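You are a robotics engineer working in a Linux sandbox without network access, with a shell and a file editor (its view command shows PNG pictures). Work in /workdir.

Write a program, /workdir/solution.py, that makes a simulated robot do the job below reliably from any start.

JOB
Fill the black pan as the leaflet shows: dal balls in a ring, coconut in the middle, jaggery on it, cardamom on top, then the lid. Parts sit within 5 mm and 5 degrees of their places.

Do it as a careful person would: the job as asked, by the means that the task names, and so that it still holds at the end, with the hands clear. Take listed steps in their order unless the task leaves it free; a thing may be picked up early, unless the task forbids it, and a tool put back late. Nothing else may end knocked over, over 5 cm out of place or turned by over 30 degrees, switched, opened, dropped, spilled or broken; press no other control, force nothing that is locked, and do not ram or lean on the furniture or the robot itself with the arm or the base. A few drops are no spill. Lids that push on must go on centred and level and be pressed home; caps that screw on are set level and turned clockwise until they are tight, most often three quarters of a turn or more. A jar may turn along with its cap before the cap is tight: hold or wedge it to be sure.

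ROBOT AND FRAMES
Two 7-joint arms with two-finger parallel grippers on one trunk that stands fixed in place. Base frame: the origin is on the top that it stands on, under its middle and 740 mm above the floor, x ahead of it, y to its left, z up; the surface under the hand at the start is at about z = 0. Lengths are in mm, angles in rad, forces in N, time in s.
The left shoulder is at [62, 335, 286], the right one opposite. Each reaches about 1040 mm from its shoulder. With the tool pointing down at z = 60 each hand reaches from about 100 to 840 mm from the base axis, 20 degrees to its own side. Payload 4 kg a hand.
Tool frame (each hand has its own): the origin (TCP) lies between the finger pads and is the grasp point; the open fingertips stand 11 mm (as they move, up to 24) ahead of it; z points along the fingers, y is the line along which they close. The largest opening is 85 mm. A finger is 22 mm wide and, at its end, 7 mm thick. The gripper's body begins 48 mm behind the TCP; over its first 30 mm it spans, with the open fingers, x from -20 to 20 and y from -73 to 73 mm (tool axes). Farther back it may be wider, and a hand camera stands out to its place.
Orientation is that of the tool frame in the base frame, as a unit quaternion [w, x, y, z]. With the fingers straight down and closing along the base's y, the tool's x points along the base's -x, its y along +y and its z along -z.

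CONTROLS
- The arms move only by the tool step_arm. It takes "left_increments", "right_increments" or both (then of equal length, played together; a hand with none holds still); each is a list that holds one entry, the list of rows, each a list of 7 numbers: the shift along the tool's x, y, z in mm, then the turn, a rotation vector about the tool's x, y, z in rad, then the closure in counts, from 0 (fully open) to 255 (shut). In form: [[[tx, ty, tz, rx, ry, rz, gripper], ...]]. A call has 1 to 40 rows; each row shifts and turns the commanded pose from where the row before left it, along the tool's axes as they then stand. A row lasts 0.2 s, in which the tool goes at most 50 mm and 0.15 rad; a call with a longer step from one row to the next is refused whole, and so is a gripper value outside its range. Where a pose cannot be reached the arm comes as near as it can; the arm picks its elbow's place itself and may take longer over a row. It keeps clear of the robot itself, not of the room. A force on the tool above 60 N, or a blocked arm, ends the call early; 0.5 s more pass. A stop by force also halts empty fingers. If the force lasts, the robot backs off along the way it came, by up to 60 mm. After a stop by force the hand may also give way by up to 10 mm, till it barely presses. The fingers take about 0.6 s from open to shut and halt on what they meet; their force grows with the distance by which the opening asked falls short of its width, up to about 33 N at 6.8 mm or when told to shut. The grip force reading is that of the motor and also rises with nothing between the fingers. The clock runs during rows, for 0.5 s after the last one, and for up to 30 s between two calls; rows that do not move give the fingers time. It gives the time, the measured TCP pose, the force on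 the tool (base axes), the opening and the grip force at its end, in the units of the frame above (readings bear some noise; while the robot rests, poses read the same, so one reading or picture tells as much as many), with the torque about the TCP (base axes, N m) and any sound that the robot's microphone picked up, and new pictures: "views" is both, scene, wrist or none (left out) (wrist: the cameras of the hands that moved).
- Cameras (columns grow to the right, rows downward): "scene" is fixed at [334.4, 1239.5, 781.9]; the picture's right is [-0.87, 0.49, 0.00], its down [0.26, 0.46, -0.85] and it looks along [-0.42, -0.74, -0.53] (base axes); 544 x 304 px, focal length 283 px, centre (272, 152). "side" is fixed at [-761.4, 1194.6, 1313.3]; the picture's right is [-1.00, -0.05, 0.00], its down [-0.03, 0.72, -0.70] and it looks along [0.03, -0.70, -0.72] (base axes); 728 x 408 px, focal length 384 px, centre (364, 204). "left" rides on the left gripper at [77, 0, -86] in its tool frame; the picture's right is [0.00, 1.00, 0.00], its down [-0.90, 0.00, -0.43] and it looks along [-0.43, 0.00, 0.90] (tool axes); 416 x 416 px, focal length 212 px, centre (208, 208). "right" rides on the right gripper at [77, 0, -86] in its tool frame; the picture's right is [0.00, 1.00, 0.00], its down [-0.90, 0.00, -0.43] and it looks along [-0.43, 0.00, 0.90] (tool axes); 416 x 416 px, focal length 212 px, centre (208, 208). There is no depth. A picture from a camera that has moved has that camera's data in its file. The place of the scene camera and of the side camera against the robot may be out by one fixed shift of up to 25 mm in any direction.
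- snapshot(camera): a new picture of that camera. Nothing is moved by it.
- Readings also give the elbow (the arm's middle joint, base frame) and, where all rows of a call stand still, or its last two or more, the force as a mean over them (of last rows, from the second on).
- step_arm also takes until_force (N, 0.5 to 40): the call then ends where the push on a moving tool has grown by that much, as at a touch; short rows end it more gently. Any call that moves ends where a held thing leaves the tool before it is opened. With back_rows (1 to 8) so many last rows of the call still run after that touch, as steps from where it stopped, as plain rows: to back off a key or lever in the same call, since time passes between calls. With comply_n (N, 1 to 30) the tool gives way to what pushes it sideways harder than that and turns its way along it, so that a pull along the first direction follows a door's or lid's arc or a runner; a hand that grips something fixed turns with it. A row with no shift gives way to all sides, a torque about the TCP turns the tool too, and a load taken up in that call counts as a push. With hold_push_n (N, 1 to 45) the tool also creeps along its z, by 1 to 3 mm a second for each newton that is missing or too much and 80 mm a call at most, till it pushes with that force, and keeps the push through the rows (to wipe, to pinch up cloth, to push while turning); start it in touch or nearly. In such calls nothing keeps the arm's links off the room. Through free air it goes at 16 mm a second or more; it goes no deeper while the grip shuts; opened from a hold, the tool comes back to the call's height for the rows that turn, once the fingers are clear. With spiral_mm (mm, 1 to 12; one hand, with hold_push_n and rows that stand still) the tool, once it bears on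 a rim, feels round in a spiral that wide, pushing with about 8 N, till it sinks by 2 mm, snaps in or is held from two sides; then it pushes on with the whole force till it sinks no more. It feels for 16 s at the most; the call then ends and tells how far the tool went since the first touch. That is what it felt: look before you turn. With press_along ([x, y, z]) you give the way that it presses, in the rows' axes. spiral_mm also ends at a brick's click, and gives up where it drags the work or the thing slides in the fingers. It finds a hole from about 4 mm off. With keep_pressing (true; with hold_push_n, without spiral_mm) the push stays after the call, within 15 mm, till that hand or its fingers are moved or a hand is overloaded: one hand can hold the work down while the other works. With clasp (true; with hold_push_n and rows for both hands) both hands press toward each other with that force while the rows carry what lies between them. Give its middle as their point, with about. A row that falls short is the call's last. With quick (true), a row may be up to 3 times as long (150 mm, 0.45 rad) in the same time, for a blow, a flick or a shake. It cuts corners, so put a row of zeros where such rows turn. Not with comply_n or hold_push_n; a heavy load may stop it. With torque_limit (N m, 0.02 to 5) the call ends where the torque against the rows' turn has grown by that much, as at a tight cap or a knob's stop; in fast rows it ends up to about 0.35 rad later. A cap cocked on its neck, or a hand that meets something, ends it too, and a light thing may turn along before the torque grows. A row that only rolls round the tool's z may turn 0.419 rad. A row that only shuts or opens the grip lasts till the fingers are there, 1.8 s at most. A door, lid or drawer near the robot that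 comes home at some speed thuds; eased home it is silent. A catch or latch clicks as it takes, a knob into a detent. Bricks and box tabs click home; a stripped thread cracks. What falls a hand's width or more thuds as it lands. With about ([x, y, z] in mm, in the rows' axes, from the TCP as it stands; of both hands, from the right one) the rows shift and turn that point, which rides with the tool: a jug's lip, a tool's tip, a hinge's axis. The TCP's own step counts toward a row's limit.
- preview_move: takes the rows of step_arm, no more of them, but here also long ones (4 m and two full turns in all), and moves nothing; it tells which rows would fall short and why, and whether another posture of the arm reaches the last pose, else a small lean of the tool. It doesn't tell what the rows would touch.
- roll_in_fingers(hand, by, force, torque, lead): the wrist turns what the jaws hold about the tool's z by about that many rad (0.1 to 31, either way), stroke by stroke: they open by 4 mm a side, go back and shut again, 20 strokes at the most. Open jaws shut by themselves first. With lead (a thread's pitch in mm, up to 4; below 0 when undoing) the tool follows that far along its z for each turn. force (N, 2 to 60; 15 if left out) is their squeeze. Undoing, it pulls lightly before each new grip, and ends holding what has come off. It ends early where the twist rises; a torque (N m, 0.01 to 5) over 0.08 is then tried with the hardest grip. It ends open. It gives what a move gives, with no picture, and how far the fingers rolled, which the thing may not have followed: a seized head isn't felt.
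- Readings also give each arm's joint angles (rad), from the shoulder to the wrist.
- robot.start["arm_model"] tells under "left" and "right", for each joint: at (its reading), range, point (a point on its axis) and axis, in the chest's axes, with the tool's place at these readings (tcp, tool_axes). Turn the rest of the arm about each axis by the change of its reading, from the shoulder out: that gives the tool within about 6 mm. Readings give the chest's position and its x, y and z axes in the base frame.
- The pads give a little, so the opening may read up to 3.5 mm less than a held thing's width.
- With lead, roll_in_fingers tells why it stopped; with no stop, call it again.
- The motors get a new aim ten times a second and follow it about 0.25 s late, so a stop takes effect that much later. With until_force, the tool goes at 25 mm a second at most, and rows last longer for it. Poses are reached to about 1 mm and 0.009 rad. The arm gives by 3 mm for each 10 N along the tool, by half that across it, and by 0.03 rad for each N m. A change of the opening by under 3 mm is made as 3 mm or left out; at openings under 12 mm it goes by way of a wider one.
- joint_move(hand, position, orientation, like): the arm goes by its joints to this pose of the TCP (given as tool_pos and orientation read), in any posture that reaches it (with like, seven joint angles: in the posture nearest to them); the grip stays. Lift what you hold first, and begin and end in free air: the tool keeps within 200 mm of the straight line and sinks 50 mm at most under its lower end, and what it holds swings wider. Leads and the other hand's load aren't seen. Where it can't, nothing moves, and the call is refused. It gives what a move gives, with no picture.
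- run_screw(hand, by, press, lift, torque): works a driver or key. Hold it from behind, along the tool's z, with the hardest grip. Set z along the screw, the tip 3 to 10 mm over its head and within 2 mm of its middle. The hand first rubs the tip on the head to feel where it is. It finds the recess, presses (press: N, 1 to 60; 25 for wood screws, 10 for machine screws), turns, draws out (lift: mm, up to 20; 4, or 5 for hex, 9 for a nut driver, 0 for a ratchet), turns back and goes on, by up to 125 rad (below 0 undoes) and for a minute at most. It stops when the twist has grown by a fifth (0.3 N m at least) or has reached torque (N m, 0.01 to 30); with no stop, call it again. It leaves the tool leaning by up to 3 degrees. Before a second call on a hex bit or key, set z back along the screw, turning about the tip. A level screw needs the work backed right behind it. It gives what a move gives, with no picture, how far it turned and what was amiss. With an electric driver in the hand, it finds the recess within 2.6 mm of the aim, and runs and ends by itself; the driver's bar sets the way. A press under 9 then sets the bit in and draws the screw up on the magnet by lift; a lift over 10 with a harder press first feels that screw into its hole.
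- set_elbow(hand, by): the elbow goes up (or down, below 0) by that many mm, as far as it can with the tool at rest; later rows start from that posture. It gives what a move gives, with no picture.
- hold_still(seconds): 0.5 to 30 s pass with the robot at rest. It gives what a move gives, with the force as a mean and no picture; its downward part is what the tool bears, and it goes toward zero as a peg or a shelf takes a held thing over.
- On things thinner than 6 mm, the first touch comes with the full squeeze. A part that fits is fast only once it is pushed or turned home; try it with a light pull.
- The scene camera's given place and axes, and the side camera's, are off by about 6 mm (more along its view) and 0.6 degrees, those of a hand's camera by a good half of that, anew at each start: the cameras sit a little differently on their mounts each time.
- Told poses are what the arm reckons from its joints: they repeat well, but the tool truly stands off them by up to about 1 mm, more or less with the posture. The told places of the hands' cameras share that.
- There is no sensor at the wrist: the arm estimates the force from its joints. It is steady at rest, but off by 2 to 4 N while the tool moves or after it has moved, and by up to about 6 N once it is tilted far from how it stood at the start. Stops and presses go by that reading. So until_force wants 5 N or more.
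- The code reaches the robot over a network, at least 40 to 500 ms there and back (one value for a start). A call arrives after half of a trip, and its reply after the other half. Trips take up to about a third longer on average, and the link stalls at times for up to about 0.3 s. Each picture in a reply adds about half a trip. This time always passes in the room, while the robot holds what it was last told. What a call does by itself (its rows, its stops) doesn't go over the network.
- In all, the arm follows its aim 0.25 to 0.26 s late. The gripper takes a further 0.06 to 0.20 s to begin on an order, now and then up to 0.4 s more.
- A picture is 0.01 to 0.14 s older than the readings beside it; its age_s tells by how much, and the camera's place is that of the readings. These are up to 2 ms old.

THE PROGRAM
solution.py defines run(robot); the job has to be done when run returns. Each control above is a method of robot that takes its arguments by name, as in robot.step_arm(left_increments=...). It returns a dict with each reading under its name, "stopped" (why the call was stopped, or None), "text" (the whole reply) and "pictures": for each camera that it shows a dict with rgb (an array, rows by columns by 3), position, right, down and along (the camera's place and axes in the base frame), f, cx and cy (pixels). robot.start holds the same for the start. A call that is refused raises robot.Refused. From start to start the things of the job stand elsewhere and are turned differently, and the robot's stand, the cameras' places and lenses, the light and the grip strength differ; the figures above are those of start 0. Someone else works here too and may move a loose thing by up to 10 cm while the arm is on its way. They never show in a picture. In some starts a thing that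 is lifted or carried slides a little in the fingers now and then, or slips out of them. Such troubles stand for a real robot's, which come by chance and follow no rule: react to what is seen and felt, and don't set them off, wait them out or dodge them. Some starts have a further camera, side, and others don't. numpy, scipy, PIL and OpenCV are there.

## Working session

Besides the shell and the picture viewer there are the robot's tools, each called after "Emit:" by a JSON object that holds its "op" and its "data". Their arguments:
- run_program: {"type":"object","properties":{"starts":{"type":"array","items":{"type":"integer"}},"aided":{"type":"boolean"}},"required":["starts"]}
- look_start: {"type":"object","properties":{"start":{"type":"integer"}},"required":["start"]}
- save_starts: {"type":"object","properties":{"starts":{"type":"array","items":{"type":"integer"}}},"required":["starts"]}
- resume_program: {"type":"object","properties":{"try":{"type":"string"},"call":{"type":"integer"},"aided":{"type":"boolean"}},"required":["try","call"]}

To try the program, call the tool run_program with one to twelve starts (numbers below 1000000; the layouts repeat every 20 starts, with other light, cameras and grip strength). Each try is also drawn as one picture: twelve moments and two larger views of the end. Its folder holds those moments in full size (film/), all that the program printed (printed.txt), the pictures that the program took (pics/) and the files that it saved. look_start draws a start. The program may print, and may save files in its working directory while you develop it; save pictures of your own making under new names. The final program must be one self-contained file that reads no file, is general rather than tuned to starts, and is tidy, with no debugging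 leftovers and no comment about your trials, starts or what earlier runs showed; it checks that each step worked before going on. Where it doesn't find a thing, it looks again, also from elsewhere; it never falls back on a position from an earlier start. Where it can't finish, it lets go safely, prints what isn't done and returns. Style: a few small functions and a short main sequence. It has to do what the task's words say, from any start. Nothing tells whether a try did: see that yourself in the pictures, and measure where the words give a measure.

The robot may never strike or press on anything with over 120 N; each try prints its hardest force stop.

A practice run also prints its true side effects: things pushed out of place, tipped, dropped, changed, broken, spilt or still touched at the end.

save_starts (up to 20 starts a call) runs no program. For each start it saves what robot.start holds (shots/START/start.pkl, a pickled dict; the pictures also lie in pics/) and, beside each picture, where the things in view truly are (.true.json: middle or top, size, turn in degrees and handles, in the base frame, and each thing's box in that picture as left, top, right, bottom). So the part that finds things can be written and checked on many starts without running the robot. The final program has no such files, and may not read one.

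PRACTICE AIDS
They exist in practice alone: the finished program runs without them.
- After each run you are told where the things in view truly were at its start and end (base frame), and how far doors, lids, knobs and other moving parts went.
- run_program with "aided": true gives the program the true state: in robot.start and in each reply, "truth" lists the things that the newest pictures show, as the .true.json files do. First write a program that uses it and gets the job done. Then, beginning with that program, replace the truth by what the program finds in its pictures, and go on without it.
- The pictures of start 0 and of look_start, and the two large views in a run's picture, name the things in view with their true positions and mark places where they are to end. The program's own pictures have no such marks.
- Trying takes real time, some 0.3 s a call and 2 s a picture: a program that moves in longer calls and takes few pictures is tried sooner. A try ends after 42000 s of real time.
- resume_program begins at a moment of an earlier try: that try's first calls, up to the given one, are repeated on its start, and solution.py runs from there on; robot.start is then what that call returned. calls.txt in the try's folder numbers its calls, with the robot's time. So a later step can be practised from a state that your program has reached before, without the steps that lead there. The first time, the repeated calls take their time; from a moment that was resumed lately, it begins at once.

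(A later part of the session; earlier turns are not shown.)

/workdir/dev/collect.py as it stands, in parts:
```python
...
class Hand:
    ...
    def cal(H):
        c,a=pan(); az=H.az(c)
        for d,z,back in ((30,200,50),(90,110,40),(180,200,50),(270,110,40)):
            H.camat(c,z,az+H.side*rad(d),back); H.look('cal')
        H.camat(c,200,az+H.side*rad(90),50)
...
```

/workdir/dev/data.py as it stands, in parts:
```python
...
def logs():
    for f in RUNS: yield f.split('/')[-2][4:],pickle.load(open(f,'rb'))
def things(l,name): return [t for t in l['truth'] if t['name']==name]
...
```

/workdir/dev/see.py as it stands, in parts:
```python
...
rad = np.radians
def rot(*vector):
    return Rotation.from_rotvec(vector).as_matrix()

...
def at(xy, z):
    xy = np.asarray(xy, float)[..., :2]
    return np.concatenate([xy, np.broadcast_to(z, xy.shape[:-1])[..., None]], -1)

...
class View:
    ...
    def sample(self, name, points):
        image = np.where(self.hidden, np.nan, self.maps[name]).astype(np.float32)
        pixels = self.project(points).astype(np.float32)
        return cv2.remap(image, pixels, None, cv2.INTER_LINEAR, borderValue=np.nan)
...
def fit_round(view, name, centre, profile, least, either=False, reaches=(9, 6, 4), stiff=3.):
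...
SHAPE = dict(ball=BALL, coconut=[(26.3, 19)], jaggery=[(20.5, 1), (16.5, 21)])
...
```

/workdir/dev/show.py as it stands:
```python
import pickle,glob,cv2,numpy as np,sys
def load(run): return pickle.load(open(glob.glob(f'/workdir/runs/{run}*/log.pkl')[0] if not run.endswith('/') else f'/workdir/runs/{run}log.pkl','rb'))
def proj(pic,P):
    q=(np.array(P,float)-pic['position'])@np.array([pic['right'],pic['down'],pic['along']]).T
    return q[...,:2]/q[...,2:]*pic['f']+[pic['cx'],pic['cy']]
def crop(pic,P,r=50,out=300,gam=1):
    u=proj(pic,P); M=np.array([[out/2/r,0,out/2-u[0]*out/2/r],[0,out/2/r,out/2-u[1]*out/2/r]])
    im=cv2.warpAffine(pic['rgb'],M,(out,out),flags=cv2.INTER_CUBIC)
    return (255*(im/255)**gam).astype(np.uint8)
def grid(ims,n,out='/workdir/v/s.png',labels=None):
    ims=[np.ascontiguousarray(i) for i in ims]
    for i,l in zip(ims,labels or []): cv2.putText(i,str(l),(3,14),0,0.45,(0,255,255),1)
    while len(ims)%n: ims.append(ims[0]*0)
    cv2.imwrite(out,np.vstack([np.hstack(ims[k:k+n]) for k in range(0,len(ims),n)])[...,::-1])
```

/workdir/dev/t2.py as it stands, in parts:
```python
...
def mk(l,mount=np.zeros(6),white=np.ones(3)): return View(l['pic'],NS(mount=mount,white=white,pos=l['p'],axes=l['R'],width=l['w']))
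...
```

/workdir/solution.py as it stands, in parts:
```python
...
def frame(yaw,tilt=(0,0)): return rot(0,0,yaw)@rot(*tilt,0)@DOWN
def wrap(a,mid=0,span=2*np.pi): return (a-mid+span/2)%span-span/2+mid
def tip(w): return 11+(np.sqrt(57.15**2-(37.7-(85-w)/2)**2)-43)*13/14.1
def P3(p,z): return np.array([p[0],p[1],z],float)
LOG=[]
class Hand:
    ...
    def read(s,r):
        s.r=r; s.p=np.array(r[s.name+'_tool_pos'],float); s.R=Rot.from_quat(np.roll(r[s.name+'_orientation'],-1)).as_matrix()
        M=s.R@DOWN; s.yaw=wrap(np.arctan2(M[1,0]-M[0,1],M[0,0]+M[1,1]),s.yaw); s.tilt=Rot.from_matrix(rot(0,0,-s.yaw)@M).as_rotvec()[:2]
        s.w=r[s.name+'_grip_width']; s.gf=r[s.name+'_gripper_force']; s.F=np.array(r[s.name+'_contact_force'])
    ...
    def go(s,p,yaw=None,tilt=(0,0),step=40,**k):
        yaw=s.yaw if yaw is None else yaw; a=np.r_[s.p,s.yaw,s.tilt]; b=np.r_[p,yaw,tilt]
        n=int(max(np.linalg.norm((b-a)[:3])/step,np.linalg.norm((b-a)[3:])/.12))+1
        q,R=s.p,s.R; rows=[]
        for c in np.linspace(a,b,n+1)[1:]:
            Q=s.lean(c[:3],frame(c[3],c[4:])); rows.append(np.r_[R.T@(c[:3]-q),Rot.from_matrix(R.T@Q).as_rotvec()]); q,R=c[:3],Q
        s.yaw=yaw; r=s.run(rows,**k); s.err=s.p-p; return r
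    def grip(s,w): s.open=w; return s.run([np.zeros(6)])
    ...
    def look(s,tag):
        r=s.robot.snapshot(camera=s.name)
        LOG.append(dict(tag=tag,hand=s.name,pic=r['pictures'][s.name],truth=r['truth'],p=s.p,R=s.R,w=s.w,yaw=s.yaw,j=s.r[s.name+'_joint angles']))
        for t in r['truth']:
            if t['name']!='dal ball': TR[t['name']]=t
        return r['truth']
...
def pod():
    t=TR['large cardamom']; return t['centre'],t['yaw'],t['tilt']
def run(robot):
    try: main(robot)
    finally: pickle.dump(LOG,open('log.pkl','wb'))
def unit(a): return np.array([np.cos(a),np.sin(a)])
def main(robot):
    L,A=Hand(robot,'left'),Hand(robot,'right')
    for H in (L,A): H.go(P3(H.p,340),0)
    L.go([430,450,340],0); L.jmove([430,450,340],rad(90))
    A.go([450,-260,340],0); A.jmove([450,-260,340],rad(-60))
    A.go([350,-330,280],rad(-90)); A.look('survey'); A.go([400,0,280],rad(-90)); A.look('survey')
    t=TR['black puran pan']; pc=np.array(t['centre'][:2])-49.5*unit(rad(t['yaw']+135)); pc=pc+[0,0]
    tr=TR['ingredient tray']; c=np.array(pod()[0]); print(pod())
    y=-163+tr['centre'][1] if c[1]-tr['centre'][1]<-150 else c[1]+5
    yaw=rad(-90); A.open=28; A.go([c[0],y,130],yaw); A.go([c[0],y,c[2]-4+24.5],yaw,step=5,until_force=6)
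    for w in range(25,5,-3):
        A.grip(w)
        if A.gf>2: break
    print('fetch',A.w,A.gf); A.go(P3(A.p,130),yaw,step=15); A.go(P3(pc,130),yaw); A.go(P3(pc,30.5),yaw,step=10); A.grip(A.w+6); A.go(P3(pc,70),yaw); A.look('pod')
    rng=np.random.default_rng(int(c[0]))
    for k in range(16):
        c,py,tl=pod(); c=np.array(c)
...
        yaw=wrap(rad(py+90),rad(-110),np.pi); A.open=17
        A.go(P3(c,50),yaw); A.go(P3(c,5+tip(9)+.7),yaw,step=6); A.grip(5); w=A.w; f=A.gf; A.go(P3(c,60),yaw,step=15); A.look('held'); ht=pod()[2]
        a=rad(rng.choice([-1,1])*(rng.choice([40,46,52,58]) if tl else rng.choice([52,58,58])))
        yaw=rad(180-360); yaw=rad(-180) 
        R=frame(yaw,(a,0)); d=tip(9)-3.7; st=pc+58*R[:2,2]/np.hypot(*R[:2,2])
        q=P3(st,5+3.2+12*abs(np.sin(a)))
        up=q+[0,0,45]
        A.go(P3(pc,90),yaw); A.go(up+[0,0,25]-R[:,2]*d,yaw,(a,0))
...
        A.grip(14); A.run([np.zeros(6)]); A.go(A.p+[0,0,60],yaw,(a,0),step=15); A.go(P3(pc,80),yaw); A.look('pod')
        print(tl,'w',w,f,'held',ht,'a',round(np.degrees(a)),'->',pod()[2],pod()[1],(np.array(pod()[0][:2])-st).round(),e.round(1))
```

```bash
cd /workdir; python3 - <<'E'
s=open('/workdir/solution.py').read()
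a=s.index("    rng=np.random")
s=s[:a]+'''    rng=np.random.default_rng(int(c[0])); out=open('tr.txt','w'); sg=1
    for k in range(70):
        c,py,tl=pod(); c=np.array(c)
        if np.hypot(*(c[:2]-pc))>84: print('lost',c); break
        if tl==0:
            yaw=wrap(rad(py),rad(-110),np.pi); A.open=29
            A.go(P3(c,50),yaw); A.go(P3(c,5+tip(20)+.7),yaw,step=6); A.grip(19.3); w=A.w; A.go(P3(c,90),yaw,step=15)
            yaw=rad(-90); a=rad(66); R=frame(yaw,(0,-a)); d=tip(20)-3.7; st=pc+62*R[:2,2]/np.hypot(*R[:2,2]); q=P3(st,5+13.5)
            A.go(P3(pc,100),yaw); A.go(q+[0,0,70]-R[:,2]*d,yaw,(0,-a)); A.go(q+[0,0,12]-R[:,2]*d,yaw,(0,-a),step=15); A.go(q-R[:,2]*d,yaw,(0,-a),step=4,until_force=8)
            A.grip(27); A.go(A.p+[0,0,60],yaw,(0,-a),step=15); A.go(P3(pc,80),rad(-180)); A.look('pod'); print('reroll',w,pod()[2],file=out); sg=rng.choice([-1,1]); continue
        yaw=wrap(rad(py+90),rad(-180),np.pi); A.open=17; ask=rng.choice([5,6.5])
        A.go(P3(c,50),yaw); A.go(P3(c,5+tip(9)+.7),yaw,step=6); A.grip(ask); w0=A.w; A.go(P3(c,60),yaw,step=15); w=A.w; f=A.gf; A.look('held'); ht=pod()[2]
        sg=-sg; a=rad(sg*rng.choice([36,46,56])); yaw=rad(-180)
        R=frame(yaw,(a,0)); d=tip(9)-3.7; st=pc+58*R[:2,2]/np.hypot(*R[:2,2])
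        q=P3(st,5+3.2+12*abs(np.sin(a)))
        A.go(q+[0,0,70]-R[:,2]*d,yaw,(a,0))
        A.go(q-R[:,2]*d+[0,0,12],yaw,(a,0),step=15); A.go(q-R[:,2]*d,yaw,(a,0),step=4,until_force=8); e=A.err
        op=rng.choice([14,18]); A.grip(op); A.go(A.p+[0,0,60],yaw,(a,0),step=15); A.go(P3(pc,80),yaw); A.look('pod')
        print(tl,'ask',ask,'w',w0,w,f,'held',ht,'a',round(np.degrees(a)),'op',op,'->',pod()[2],(np.array(pod()[0][:2])-st).round(),file=out)
    out.close()
'''
s=s.replace("    finally: pickle.dump(LOG,open('log.pkl','wb'))","    finally: pass")
open('/workdir/solution.py','w').write(s)
E
```

```text
(no output)
```

Emit:
{"op": "run_program", "data": {"starts": [34,33], "aided": true}}

```text
start 34: the program ran to its end; ended at 724 s after 493 calls; force stops 0; side effects: none; picture: runs/022_start34/film.png
truly, at the start (base frame, mm): black puran pan middle [410.0, 65.0, 25.0], turned -90.0 degrees; dal ball middle [283.0, -160.0, 21.0], turned 90.0 degrees; dal ball middle [283.0, -235.0, 21.0], turned 140.0 degrees; dal ball middle [358.0, -160.0, 21.0], turned -170.0 degrees; dal ball middle [358.0, -235.0, 21.0], turned -120.0 degrees; dal ball middle [433.0, -160.0, 21.0], turned -70.0 degrees; dal ball middle [433.0, -235.0, 21.0], turned -20.0 degrees; coconut cake middle [423.0, -335.0, 14.0], turned 90.0 degrees; jaggery block middle [336.0, -312.0, 15.0], turned 90.0 degrees; large cardamom middle [335.0, -422.0, 4.0], turned 112.0 degrees; glass lid middle [365.0, 320.0, 34.0], turned -90.0 degrees; ingredient tray middle [358.0, -260.0, 9.0], turned -90.0 degrees; puran leaflet middle [651.0, -99.0, 133.0], turned -90.0 degrees; orange t-shirt middle [378.0, -568.0, 36.0], its own corners (two of the hem, then the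 upper outer ends) [[373.0, -489.0, 5.0], [381.0, -561.0, 5.0], [279.0, -617.0, 5.0], [454.0, -513.0, 5.0]], the middle of its top edge [355.0, -652.0, 9.0], 21% lying open; washing basket middle [368.0, -565.0, 40.0], turned -180.0 degrees
truly, at the end (base frame, mm): black puran pan middle [411.0, 67.0, 25.0], turned -92.0 degrees; dal ball middle [283.0, -160.0, 21.0], turned 90.0 degrees; dal ball middle [283.0, -235.0, 21.0], turned 140.0 degrees; dal ball middle [358.0, -160.0, 21.0], turned -170.0 degrees; dal ball middle [358.0, -235.0, 21.0], turned -120.0 degrees; dal ball middle [433.0, -160.0, 21.0], turned -70.0 degrees; dal ball middle [433.0, -235.0, 21.0], turned -20.0 degrees; coconut cake middle [423.0, -335.0, 14.0], turned 90.0 degrees; jaggery block middle [336.0, -312.0, 15.0], turned 90.0 degrees; large cardamom middle [378.0, -57.0, 9.0], turned -96.0 degrees; glass lid middle [365.0, 320.0, 34.0], turned -90.0 degrees; puran leaflet middle [651.0, -99.0, 133.0], turned -90.0 degrees; ingredient tray middle [358.0, -260.0, 9.0], turned -90.0 degrees; red napkin middle [393.0, 579.0, 15.0], its own corners [[360.0, 550.0, 1.0], [303.0, 609.0, 7.0], [362.0, 640.0, 3.0], [485.0, 483.0, 1.0]], 33% lying open
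([335.0, -422.0, 4.0], 112.0, 114)
fetch 9.2 4.3
STOP stopped in row 3 (right hand): the force on the tool changed by as much as was asked; the commanded pose now l
STOP stopped in row 7 (right hand): the held thing left the tool; the commanded pose is now the measured one
STOP stopped in row 3 (right hand): the force on the tool changed by as much as was asked; the commanded pose now l
STOP stopped in row 3 (right hand): the force on the tool changed by as much as was asked; the commanded pose now l
lost [378. -57.   9.]

start 33: the program ran to its end; ended at 1195 s after 861 calls; force stops 3, the hardest at 60 N; side effects: none; picture: runs/022_start33/film.png
truly, at the start (base frame, mm): black puran pan middle [408.0, -7.0, 25.0], turned -92.0 degrees; dal ball middle [283.0, -260.0, 21.0], turned 90.0 degrees; dal ball middle [283.0, -335.0, 21.0], turned 140.0 degrees; dal ball middle [358.0, -260.0, 21.0], turned -170.0 degrees; dal ball middle [358.0, -335.0, 21.0], turned -120.0 degrees; dal ball middle [433.0, -260.0, 21.0], turned -70.0 degrees; dal ball middle [433.0, -335.0, 21.0], turned -20.0 degrees; coconut cake middle [423.0, -435.0, 14.0], turned 90.0 degrees; jaggery block middle [336.0, -412.0, 15.0], turned 90.0 degrees; large cardamom middle [249.0, -525.0, 4.0], turned 100.0 degrees; glass lid middle [373.0, 250.0, 34.0], turned -92.0 degrees; orange t-shirt middle [377.0, -668.0, 36.0], its own corners (two of the hem, then the upper outer ends) [[373.0, -589.0, 5.0], [381.0, -661.0, 5.0], [279.0, -717.0, 5.0], [454.0, -613.0, 5.0]], the middle of its top edge [355.0, -752.0, 9.0], 21% lying open; ingredient tray middle [358.0, -360.0, 9.0], turned -90.0 degrees; washing basket middle [368.0, -665.0, 40.0], turned 180.0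 degrees; puran leaflet middle [641.0, -181.0, 133.0], turned -92.0 degrees
truly, at the end (base frame, mm): black puran pan middle [406.0, -4.0, 25.0], turned -96.0 degrees; dal ball middle [283.0, -260.0, 21.0], turned 90.0 degrees; dal ball middle [283.0, -335.0, 21.0], turned 140.0 degrees; dal ball middle [358.0, -260.0, 21.0], turned -170.0 degrees; dal ball middle [358.0, -335.0, 21.0], turned -120.0 degrees; dal ball middle [433.0, -260.0, 21.0], turned -70.0 degrees; dal ball middle [433.0, -335.0, 21.0], turned -20.0 degrees; coconut cake middle [423.0, -435.0, 14.0], turned 90.0 degrees; jaggery block middle [336.0, -412.0, 15.0], turned 90.0 degrees; large cardamom middle [370.0, 21.0, 9.0], turned -90.0 degrees; glass lid middle [373.0, 250.0, 34.0], turned -92.0 degrees; puran leaflet middle [641.0, -181.0, 133.0], turned -92.0 degrees; red napkin middle [393.0, 479.0, 15.0], its own corners [[360.0, 449.0, 1.0], [303.0, 509.0, 7.0], [362.0, 540.0, 3.0], [485.0, 383.0, 1.0]], 33% lying open; ingredient tray middle [358.0, -360.0, 9.0], turned -90.0 degrees
([249.0, -525.0, 4.0], 100.0, 180)
fetch 20.3 3.3
STOP stopped in row 3 (right hand): the force on the tool changed by as much as was asked; the commanded pose now l
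STOP stopped in row 3 (right hand): the force on the tool changed by as much as was asked; the commanded pose now l
STOP stopped in row 1 (right hand): the force on the tool passed its limit at 60 N (the readings are from after the
STOP stopped in row 1 (right hand): the force on the tool passed its limit at 60 N (the readings are from after the
STOP stopped in row 1 (right hand): the held thing left the tool; the commanded pose is now the measured one
STOP stopped in row 1 (right hand): the force on the tool passed its limit at 60 N (the readings are from after the
STOP stopped in row 2 (right hand): the held thing left the tool; the commanded pose is now the measured one
STOP stopped in row 2 (right hand): the held thing left the tool; the commanded pose is now the measured one
```

```bash
cd /workdir; cat runs/022_start34/tr.txt runs/022_start33/tr.txt
```

```text
114 ask 5.0 w 7.9 7.9 10.2 held 91 a -36 op 14 -> 114 [0. 0.]
114 ask 5.0 w 7.9 7.9 9.4 held 88 a 56 op 14 -> 114 [ 2. -2.]
114 ask 6.5 w 7.9 7.9 18.6 held 95 a -46 op 18 -> 114 [1. 8.]
114 ask 6.5 w 8.4 8.4 5.2 held 87 a 36 op 14 -> 114 [0. 0.]
114 ask 5.0 w 7.9 7.9 17.6 held 87 a -36 op 18 -> 114 [0. 6.]
114 ask 5.0 w 7.9 7.9 10.6 held 87 a 46 op 14 -> 114 [ 0. -1.]
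114 ask 6.5 w 7.9 7.9 21.5 held 90 a -46 op 18 -> 114 [1. 4.]
114 ask 6.5 w 8.4 7.9 7.3 held 89 a 56 op 14 -> 114 [ 2. -2.]
114 ask 6.5 w 8.4 8.4 6.5 held 88 a -46 op 14 -> 114 [1. 4.]
114 ask 6.5 w 8.4 8.4 7.5 held 88 a 46 op 18 -> 114 [ 0. -1.]
114 ask 6.5 w 8.4 8.4 6.3 held 87 a -36 op 18 -> 114 [-1.  6.]
114 ask 5.0 w 7.7 7.7 23.8 held 92 a 56 op 14 -> 115 [ 0. -1.]
115 ask 5.0 w 9.7 9.7 11.0 held 65 a -46 op 14 -> 115 [2. 4.]
115 ask 5.0 w 5.5 4.8 0.0 held 115 a 36 op 14 -> 115 [  2. 122.]
115 ask 5.0 w 8.4 8.4 10.1 held 7 a -46 op 18 -> 115 [0. 8.]
115 ask 5.0 w 7.9 7.9 8.0 held 89 a 36 op 14 -> 115 [-1.  0.]
115 ask 6.5 w 7.9 7.9 19.9 held 87 a -56 op 14 -> 115 [-1.  8.]
115 ask 6.5 w 7.9 7.9 6.1 held 89 a 36 op 14 -> 115 [ 0. -1.]
115 ask 6.5 w 7.7 7.7 18.3 held 90 a -56 op 14 -> 115 [0. 5.]
115 ask 6.5 w 7.9 7.9 5.7 held 90 a 36 op 14 -> 115 [ 1. -1.]
115 ask 6.5 w 7.9 7.7 15.2 held 88 a -46 op 18 -> 115 [0. 5.]
115 ask 5.0 w 9.2 9.2 12.1 held 65 a 36 op 18 -> 115 [1. 3.]
115 ask 6.5 w 7.9 7.9 3.5 held 88 a -46 op 18 -> 115 [0. 4.]
115 ask 5.0 w 7.9 7.9 5.9 held 91 a 56 op 14 -> 115 [-1. -2.]
115 ask 5.0 w 7.9 7.9 8.3 held 87 a -36 op 14 -> 115 [0. 7.]
115 ask 5.0 w 7.9 7.9 8.9 held 90 a 46 op 14 -> 115 [ 0. -1.]
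115 ask 5.0 w 7.9 7.9 8.2 held 93 a -46 op 18 -> 115 [1. 7.]
115 ask 5.0 w 7.9 7.9 7.5 held 87 a 56 op 18 -> 0 [ 1. -9.]
reroll 20.5 180
180 ask 5.0 w 8.4 8.4 9.9 held 180 a 46 op 18 -> 115 [ 0. -4.]
115 ask 6.5 w 9.2 7.7 23.2 held 88 a -46 op 14 -> 115 [1. 5.]
115 ask 5.0 w 7.9 7.9 7.1 held 89 a 56 op 14 -> 115 [ 0. -2.]
115 ask 5.0 w 9.2 9.2 9.6 held 70 a -56 op 14 -> 115 [-1.  6.]
115 ask 5.0 w 7.9 7.9 9.1 held 87 a 56 op 14 -> 0 [ -1. -10.]
reroll 20.5 115
115 ask 6.5 w 8.8 7.9 3.9 held 90 a 46 op 18 -> 115 [ 0. -5.]
115 ask 5.0 w 9.2 9.2 13.9 held 54 a -56 op 14 -> 0 [0. 6.]
reroll 20.5 115
115 ask 6.5 w 7.9 7.9 3.2 held 88 a 36 op 14 -> 115 [  3. -29.]
180 ask 6.5 w 8.8 8.8 4.4 held 179 a -56 op 18 -> 114 [-1.  7.]
114 ask 6.5 w 8.8 8.8 5.5 held 110 a 56 op 18 -> 114 [-1. -7.]
114 ask 6.5 w 8.8 8.8 3.0 held 98 a -36 op 14 -> 114 [0. 1.]
114 ask 6.5 w 8.8 8.8 4.2 held 108 a 36 op 18 -> 114 [ 0. -5.]
114 ask 5.0 w 8.0 8.0 6.2 held 90 a -36 op 18 -> 114 [-1.  1.]
114 ask 5.0 w 8.0 8.0 14.8 held 89 a 56 op 14 -> 114 [-1. -5.]
114 ask 6.5 w 8.3 8.3 2.6 held 91 a -56 op 18 -> 114 [-3.  3.]
114 ask 6.5 w 8.3 8.3 4.0 held 94 a 46 op 14 -> 114 [ 1. -4.]
114 ask 5.0 w 8.3 8.3 8.4 held 94 a -36 op 14 -> 0 [-1. 17.]
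reroll 20.8 114
114 ask 6.5 w 8.3 8.0 15.0 held 96 a -46 op 14 -> 114 [-3.  7.]
114 ask 5.0 w 8.3 8.3 7.3 held 96 a 36 op 14 -> 114 [0. 1.]
114 ask 6.5 w 8.3 8.3 5.1 held 88 a -46 op 18 -> 114 [-2.  6.]
114 ask 5.0 w 8.3 8.0 15.6 held 99 a 56 op 14 -> 114 [-1. -1.]
114 ask 5.0 w 8.3 8.3 7.3 held 101 a -36 op 14 -> 114 [0. 6.]
114 ask 6.5 w 7.2 6.1 0.1 held 115 a 56 op 18 -> 115 [  0. 122.]
115 ask 6.5 w 8.0 8.0 4.9 held 88 a -56 op 14 -> 115 [-2.  6.]
115 ask 6.5 w 8.0 8.0 5.1 held 95 a 56 op 14 -> 115 [ 0. -2.]
115 ask 5.0 w 8.0 8.0 16.9 held 88 a -46 op 18 -> 115 [0. 4.]
115 ask 6.5 w 7.2 6.1 0.1 held 115 a 36 op 18 -> 115 [  0. 120.]
115 ask 6.5 w 8.0 8.0 3.6 held 89 a -46 op 14 -> 115 [-1.  6.]
115 ask 6.5 w 9.6 8.0 4.5 held 89 a 36 op 14 -> 115 [-2. -1.]
115 ask 6.5 w 8.0 8.0 4.9 held 90 a -36 op 18 -> 115 [0. 4.]
115 ask 5.0 w 8.0 8.0 17.2 held 87 a 56 op 14 -> 0 [ 0. -6.]
reroll 20.3 115
115 ask 5.0 w 8.3 8.3 7.5 held 98 a -36 op 14 -> 115 [-1.  6.]
115 ask 5.0 w 8.0 8.0 16.9 held 88 a 56 op 18 -> 115 [-1. -0.]
115 ask 5.0 w 9.6 9.6 10.2 held 119 a -46 op 18 -> 115 [-1. 10.]
115 ask 6.5 w 8.0 8.0 4.7 held 88 a 46 op 14 -> 115 [ 1. -4.]
115 ask 6.5 w 7.7 7.7 17.2 held 92 a -46 op 18 -> 115 [-2.  2.]
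115 ask 6.5 w 8.0 8.0 0.0 held 115 a 36 op 14 -> 115 [ -4. 122.]
115 ask 5.0 w 8.0 7.2 13.3 held 99 a -56 op 18 -> 115 [ 0. -0.]
115 ask 6.5 w 7.2 7.2 15.9 held 91 a 56 op 14 -> 115 [-1. -6.]
115 ask 5.0 w 7.7 7.7 4.0 held 90 a -56 op 14 -> 79 [-2.  5.]
79 ask 6.5 w 7.7 7.7 2.2 held 90 a 56 op 18 -> 115 [ 0. -3.]
115 ask 6.5 w 7.2 7.2 16.7 held 89 a -56 op 14 -> 115 [-2.  2.]
115 ask 5.0 w 7.7 7.7 4.5 held 99 a 46 op 18 -> 115 [-1. -6.]
115 ask 5.0 w 8.3 7.7 6.0 held 96 a -56 op 14 -> 1 [-1. 10.]
1 ask 6.5 w 7.2 6.4 0.0 held 1 a 36 op 14 -> 1 [ -1. 126.]
1 ask 6.5 w 8.3 8.3 14.0 held 1 a -36 op 14 -> 1 [-1.  2.]
1 ask 5.0 w 8.3 8.3 6.9 held 1 a 36 op 18 -> 1 [0. 1.]
1 ask 5.0 w 8.0 8.0 16.0 held 0 a -36 op 14 -> 1 [-2.  2.]
1 ask 6.5 w 8.3 8.3 3.4 held 1 a 46 op 18 -> 1 [-1. -2.]
1 ask 5.0 w 6.1 6.1 0.0 held 1 a -56 op 18 -> 1 [  -1. -118.]
1 ask 5.0 w 8.0 4.0 0.1 held 1 a 56 op 18 -> 1 [-1. -3.]
1 ask 5.0 w 8.3 8.3 16.0 held 1 a -46 op 14 -> 1 [-2.  2.]
1 ask 5.0 w 6.4 4.8 0.1 held 1 a 56 op 14 -> 1 [ -1. 118.]
1 ask 6.5 w 8.3 8.0 5.0 held 2 a -36 op 14 -> 1 [-1.  4.]
1 ask 6.5 w 8.3 8.3 6.6 held 1 a 46 op 14 -> 1 [-1. -1.]
1 ask 6.5 w 8.3 8.3 4.5 held 1 a -46 op 18 -> 1 [-1.  1.]
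1 ask 5.0 w 8.3 8.3 7.9 held 1 a 56 op 18 -> 1 [-1. -1.]
1 ask 5.0 w 8.3 8.3 16.0 held 1 a -56 op 14 -> 1 [-2.  4.]
1 ask 5.0 w 8.0 8.0 5.8 held 3 a 36 op 14 -> 1 [-1. -2.]
1 ask 5.0 w 8.3 8.3 6.3 held 1 a -56 op 18 -> 1 [-1.  3.]
1 ask 5.0 w 8.0 8.0 16.4 held 2 a 36 op 18 -> 1 [-1. -1.]
1 ask 6.5 w 8.3 8.3 4.5 held 2 a -36 op 14 -> 1 [0. 2.]
1 ask 5.0 w 5.6 4.0 0.0 held 1 a 46 op 18 -> 1 [ -1. 118.]
1 ask 6.5 w 8.3 8.3 5.6 held 2 a -36 op 18 -> 1 [1. 1.]
1 ask 5.0 w 8.0 8.0 7.9 held 1 a 56 op 18 -> 1 [ 0. -2.]
1 ask 5.0 w 6.7 5.1 0.1 held 1 a -36 op 18 -> 1 [   1. -118.]
1 ask 5.0 w 8.3 8.3 7.4 held 2 a 46 op 18 -> 1 [-2. -1.]
1 ask 6.5 w 8.3 8.3 5.6 held 1 a -56 op 14 -> 1 [-1.  2.]
1 ask 6.5 w 6.7 6.1 0.0 held 1 a 46 op 14 -> 1 [ -2. 118.]
1 ask 5.0 w 8.0 8.0 7.3 held 1 a -46 op 18 -> 1 [-1.  3.]
1 ask 6.5 w 6.7 6.7 0.0 held 1 a 46 op 18 -> 1 [ -1. 119.]
1 ask 5.0 w 8.0 8.0 7.7 held 3 a -46 op 14 -> 1 [-1.  6.]
1 ask 5.0 w 8.0 8.0 7.0 held 1 a 46 op 14 -> 1 [-1. -2.]
1 ask 5.0 w 8.3 8.3 6.6 held 1 a -56 op 18 -> 1 [-1.  3.]
1 ask 5.0 w 8.0 8.0 15.6 held 1 a 46 op 18 -> 1 [-1. -1.]
1 ask 6.5 w 8.3 8.3 3.9 held 1 a -56 op 18 -> 1 [-2.  4.]
```

```bash
cd /workdir; cat > dev/t11.py <<'E'
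import sys; sys.path.insert(0,'dev')
from t2 import *
CAL=pickle.load(open('dev/cal.pkl','rb'))
NM=dict(ball='dal ball',coconut='coconut cake',jaggery='jaggery block')
S=[];H={}
for name,L in logs():
    print(name,[round(np.mean([l['w'] for l in L if l['tag']=='hover '+n])-w,2) for n,w in(('dal ball',60),('coconut cake',68),('jaggery block',56))],end='; ')
    if name=='start6': continue
    for l in L:
        if l['hand']!='right': continue
        v=mk(l,*CAL[name,'right'])
        if l['tag'] in('pod','hover jaggery block','low jaggery block','tray') and things(l,'ingredient tray'):
            t=things(l,'ingredient tray')[0]; R=rot(0,0,rad(t['yaw']+90)); c=at(t['centre'],0)+R@[-78,-105,0]
            c,q,dr,_=fit_round(v,'light',c,[(15,15)],.03,True,(6,4,2.5),.1)
            if q>.7: S.append([*(R.T@(c-at(t['centre'],0)))[:2],*(R.T@(c-v.pos))[:2]/(v.pos[2]-15),dr])
        if l['tag'].startswith('held'):
            kind=[k for k in NM if NM[k] in l['tag']][0]; base=l['p']+l['R'][:,2]*(tip(l['w'])+3)
            held=any(t['centre'][2]>55 for t in things(l,NM[kind]))
            P=at(base[:2]+np.stack(np.meshgrid(*[np.linspace(-10,10,9)]*2),-1),base[2]+18)
            m=np.nanmean(v.sample('light' if kind=='coconut' else kind,P))
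            c,q,dr,_=fit_round(v,'light' if kind=='coconut' else kind,base,SHAPE[kind],.1,False,(5,4))
            H.setdefault((kind,held),[]).append([m,q])
S=np.array(S); n=len(S); A=np.zeros((2*n,3)); A[:n,0]=1; A[n:,1]=1; A[:,2]=np.r_[S[:,2],S[:,3]]
print('\nstand x,y,dz',np.linalg.lstsq(A,np.r_[S[:,0],S[:,1]],rcond=None)[0],n,np.median(S[:,4]))
for k,h in sorted(H.items()): print(k,len(h),np.min(h,0),np.median(h,0),np.max(h,0))
E
python3 dev/t11.py 2>&1 | tail -12
```

```text
start13 [np.float64(0.0), np.float64(0.0), np.float64(-0.5)]; start1 [np.float64(-0.27), np.float64(-0.4), np.float64(0.0)]; start10 [np.float64(-0.27), np.float64(-0.4), np.float64(-0.8)]; start16 [np.float64(0.13), np.float64(0.0), np.float64(-0.4)]; start18 [np.float64(-0.03), np.float64(-0.1), np.float64(0.2)]; start20 [np.float64(-0.05), np.float64(-0.1), np.float64(0.0)]; start25 [np.float64(-0.27), np.float64(-0.4), np.float64(-0.1)]; start27 [np.float64(0.08), np.float64(0.1), np.float64(-0.1)]; start36 [np.float64(0.17), np.float64(0.0), np.float64(0.2)]; start4 [np.float64(-0.2), np.float64(0.3), np.float64(0.3)]; start6 [np.float64(0.1), np.float64(0.0), np.float64(0.0)]; start8 [np.float64(-0.2), np.float64(-0.4), np.float64(0.0)]; start9 [np.float64(-0.4), np.float64(-0.4), np.float64(0.4)]; 
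stand x,y,dz [ -74.35 -104.93    1.12] 74 -1.0089322853228575
('ball', False) 4 [0. 0.] [0. 0.] [0. 0.]
('ball', True) 68 [0.12 0.18] [0.98 0.25] [1.  0.3]
('coconut', False) 1 [2.49 0.12] [2.49 0.12] [2.49 0.12]
('coconut', True) 11 [2.89 0.14] [3.48 0.16] [3.82 0.17]
('jaggery', False) 3 [0.16 0.  ] [0.22 0.  ] [0.23 0.09]
('jaggery', True) 9 [0.45 0.3 ] [0.66 0.32] [0.82 0.41]
```

```bash
cd /workdir; for k in "dal ball" coconut jaggery; do echo $k; grep -h "^$k" runs/013_*/printed.txt | sed -E 's/^[a-z ]+\[([^]]*)\] ([0-9.]+) .*\] ([0-9.]+) [0-9]+ \[.*/\2@\3/' | sort -n | tr '\n' ' '; echo; done
cat > dev/t12.py <<'E'
import sys; sys.path.insert(0,'dev')
from t2 import *
ims=[]
for name,L in logs():
    for l in L:
        if l['tag'] in('held coconut cake','held jaggery block'): ims.append(l['pic']['rgb'][170:320,133:283])
grid(ims,13)
E
python3 dev/t12.py
```

```text
dal ball
0.0@22.0 0.0@22.0 0.1@22.0 0.5@22.0 1.4@22.0 1.5@22.0 1.7@22.0 1.8@22.0 1.8@22.0 2.0@22.0 2.1@22.0 2.4@22.0 2.5@22.0 2.6@22.0 2.6@22.0 2.7@22.0 2.7@22.0 2.8@22.0 2.9@22.0 2.9@22.0 3.0@22.0 3.0@22.0 3.1@22.0 3.1@22.0 3.1@22.0 3.1@22.0 3.2@22.0 3.2@22.0 3.2@22.0 3.3@22.0 3.3@22.0 3.3@22.0 3.4@22.0 3.4@22.0 3.5@22.0 3.5@22.0 3.6@22.0 3.6@22.0 3.6@22.0 3.6@22.0 3.6@22.0 3.6@22.0 3.6@22.0 3.7@22.0 3.7@22.0 3.8@22.0 3.8@22.0 3.9@22.0 3.9@22.0 3.9@22.0 4.0@22.0 4.0@22.0 4.1@22.0 4.2@22.0 4.2@22.0 4.3@22.0 4.4@22.0 4.4@22.0 4.5@22.0 4.5@22.0 4.5@22.0 4.8@22.0 5.3@22.0 5.3@22.0 5.5@22.0 5.8@22.0 5.9@22.0 6.3@22.0 6.3@22.0 6.4@22.0 6.4@22.0 7.2@22.0 
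coconut
0.0@15.0 0.1@14.0 1.9@15.0 1.9@15.0 2.3@15.0 2.6@15.0 2.7@15.0 2.9@15.0 3.1@15.0 3.2@15.0 4.0@15.0 5.6@15.0 
jaggery
0.0@15.0 0.1@15.0 0.1@27.0 1.8@36.0 2.5@36.0 2.9@36.0 3.0@16.0 3.8@36.0 3.9@36.0 3.9@36.0 4.3@36.0 17.5@36.0 
```

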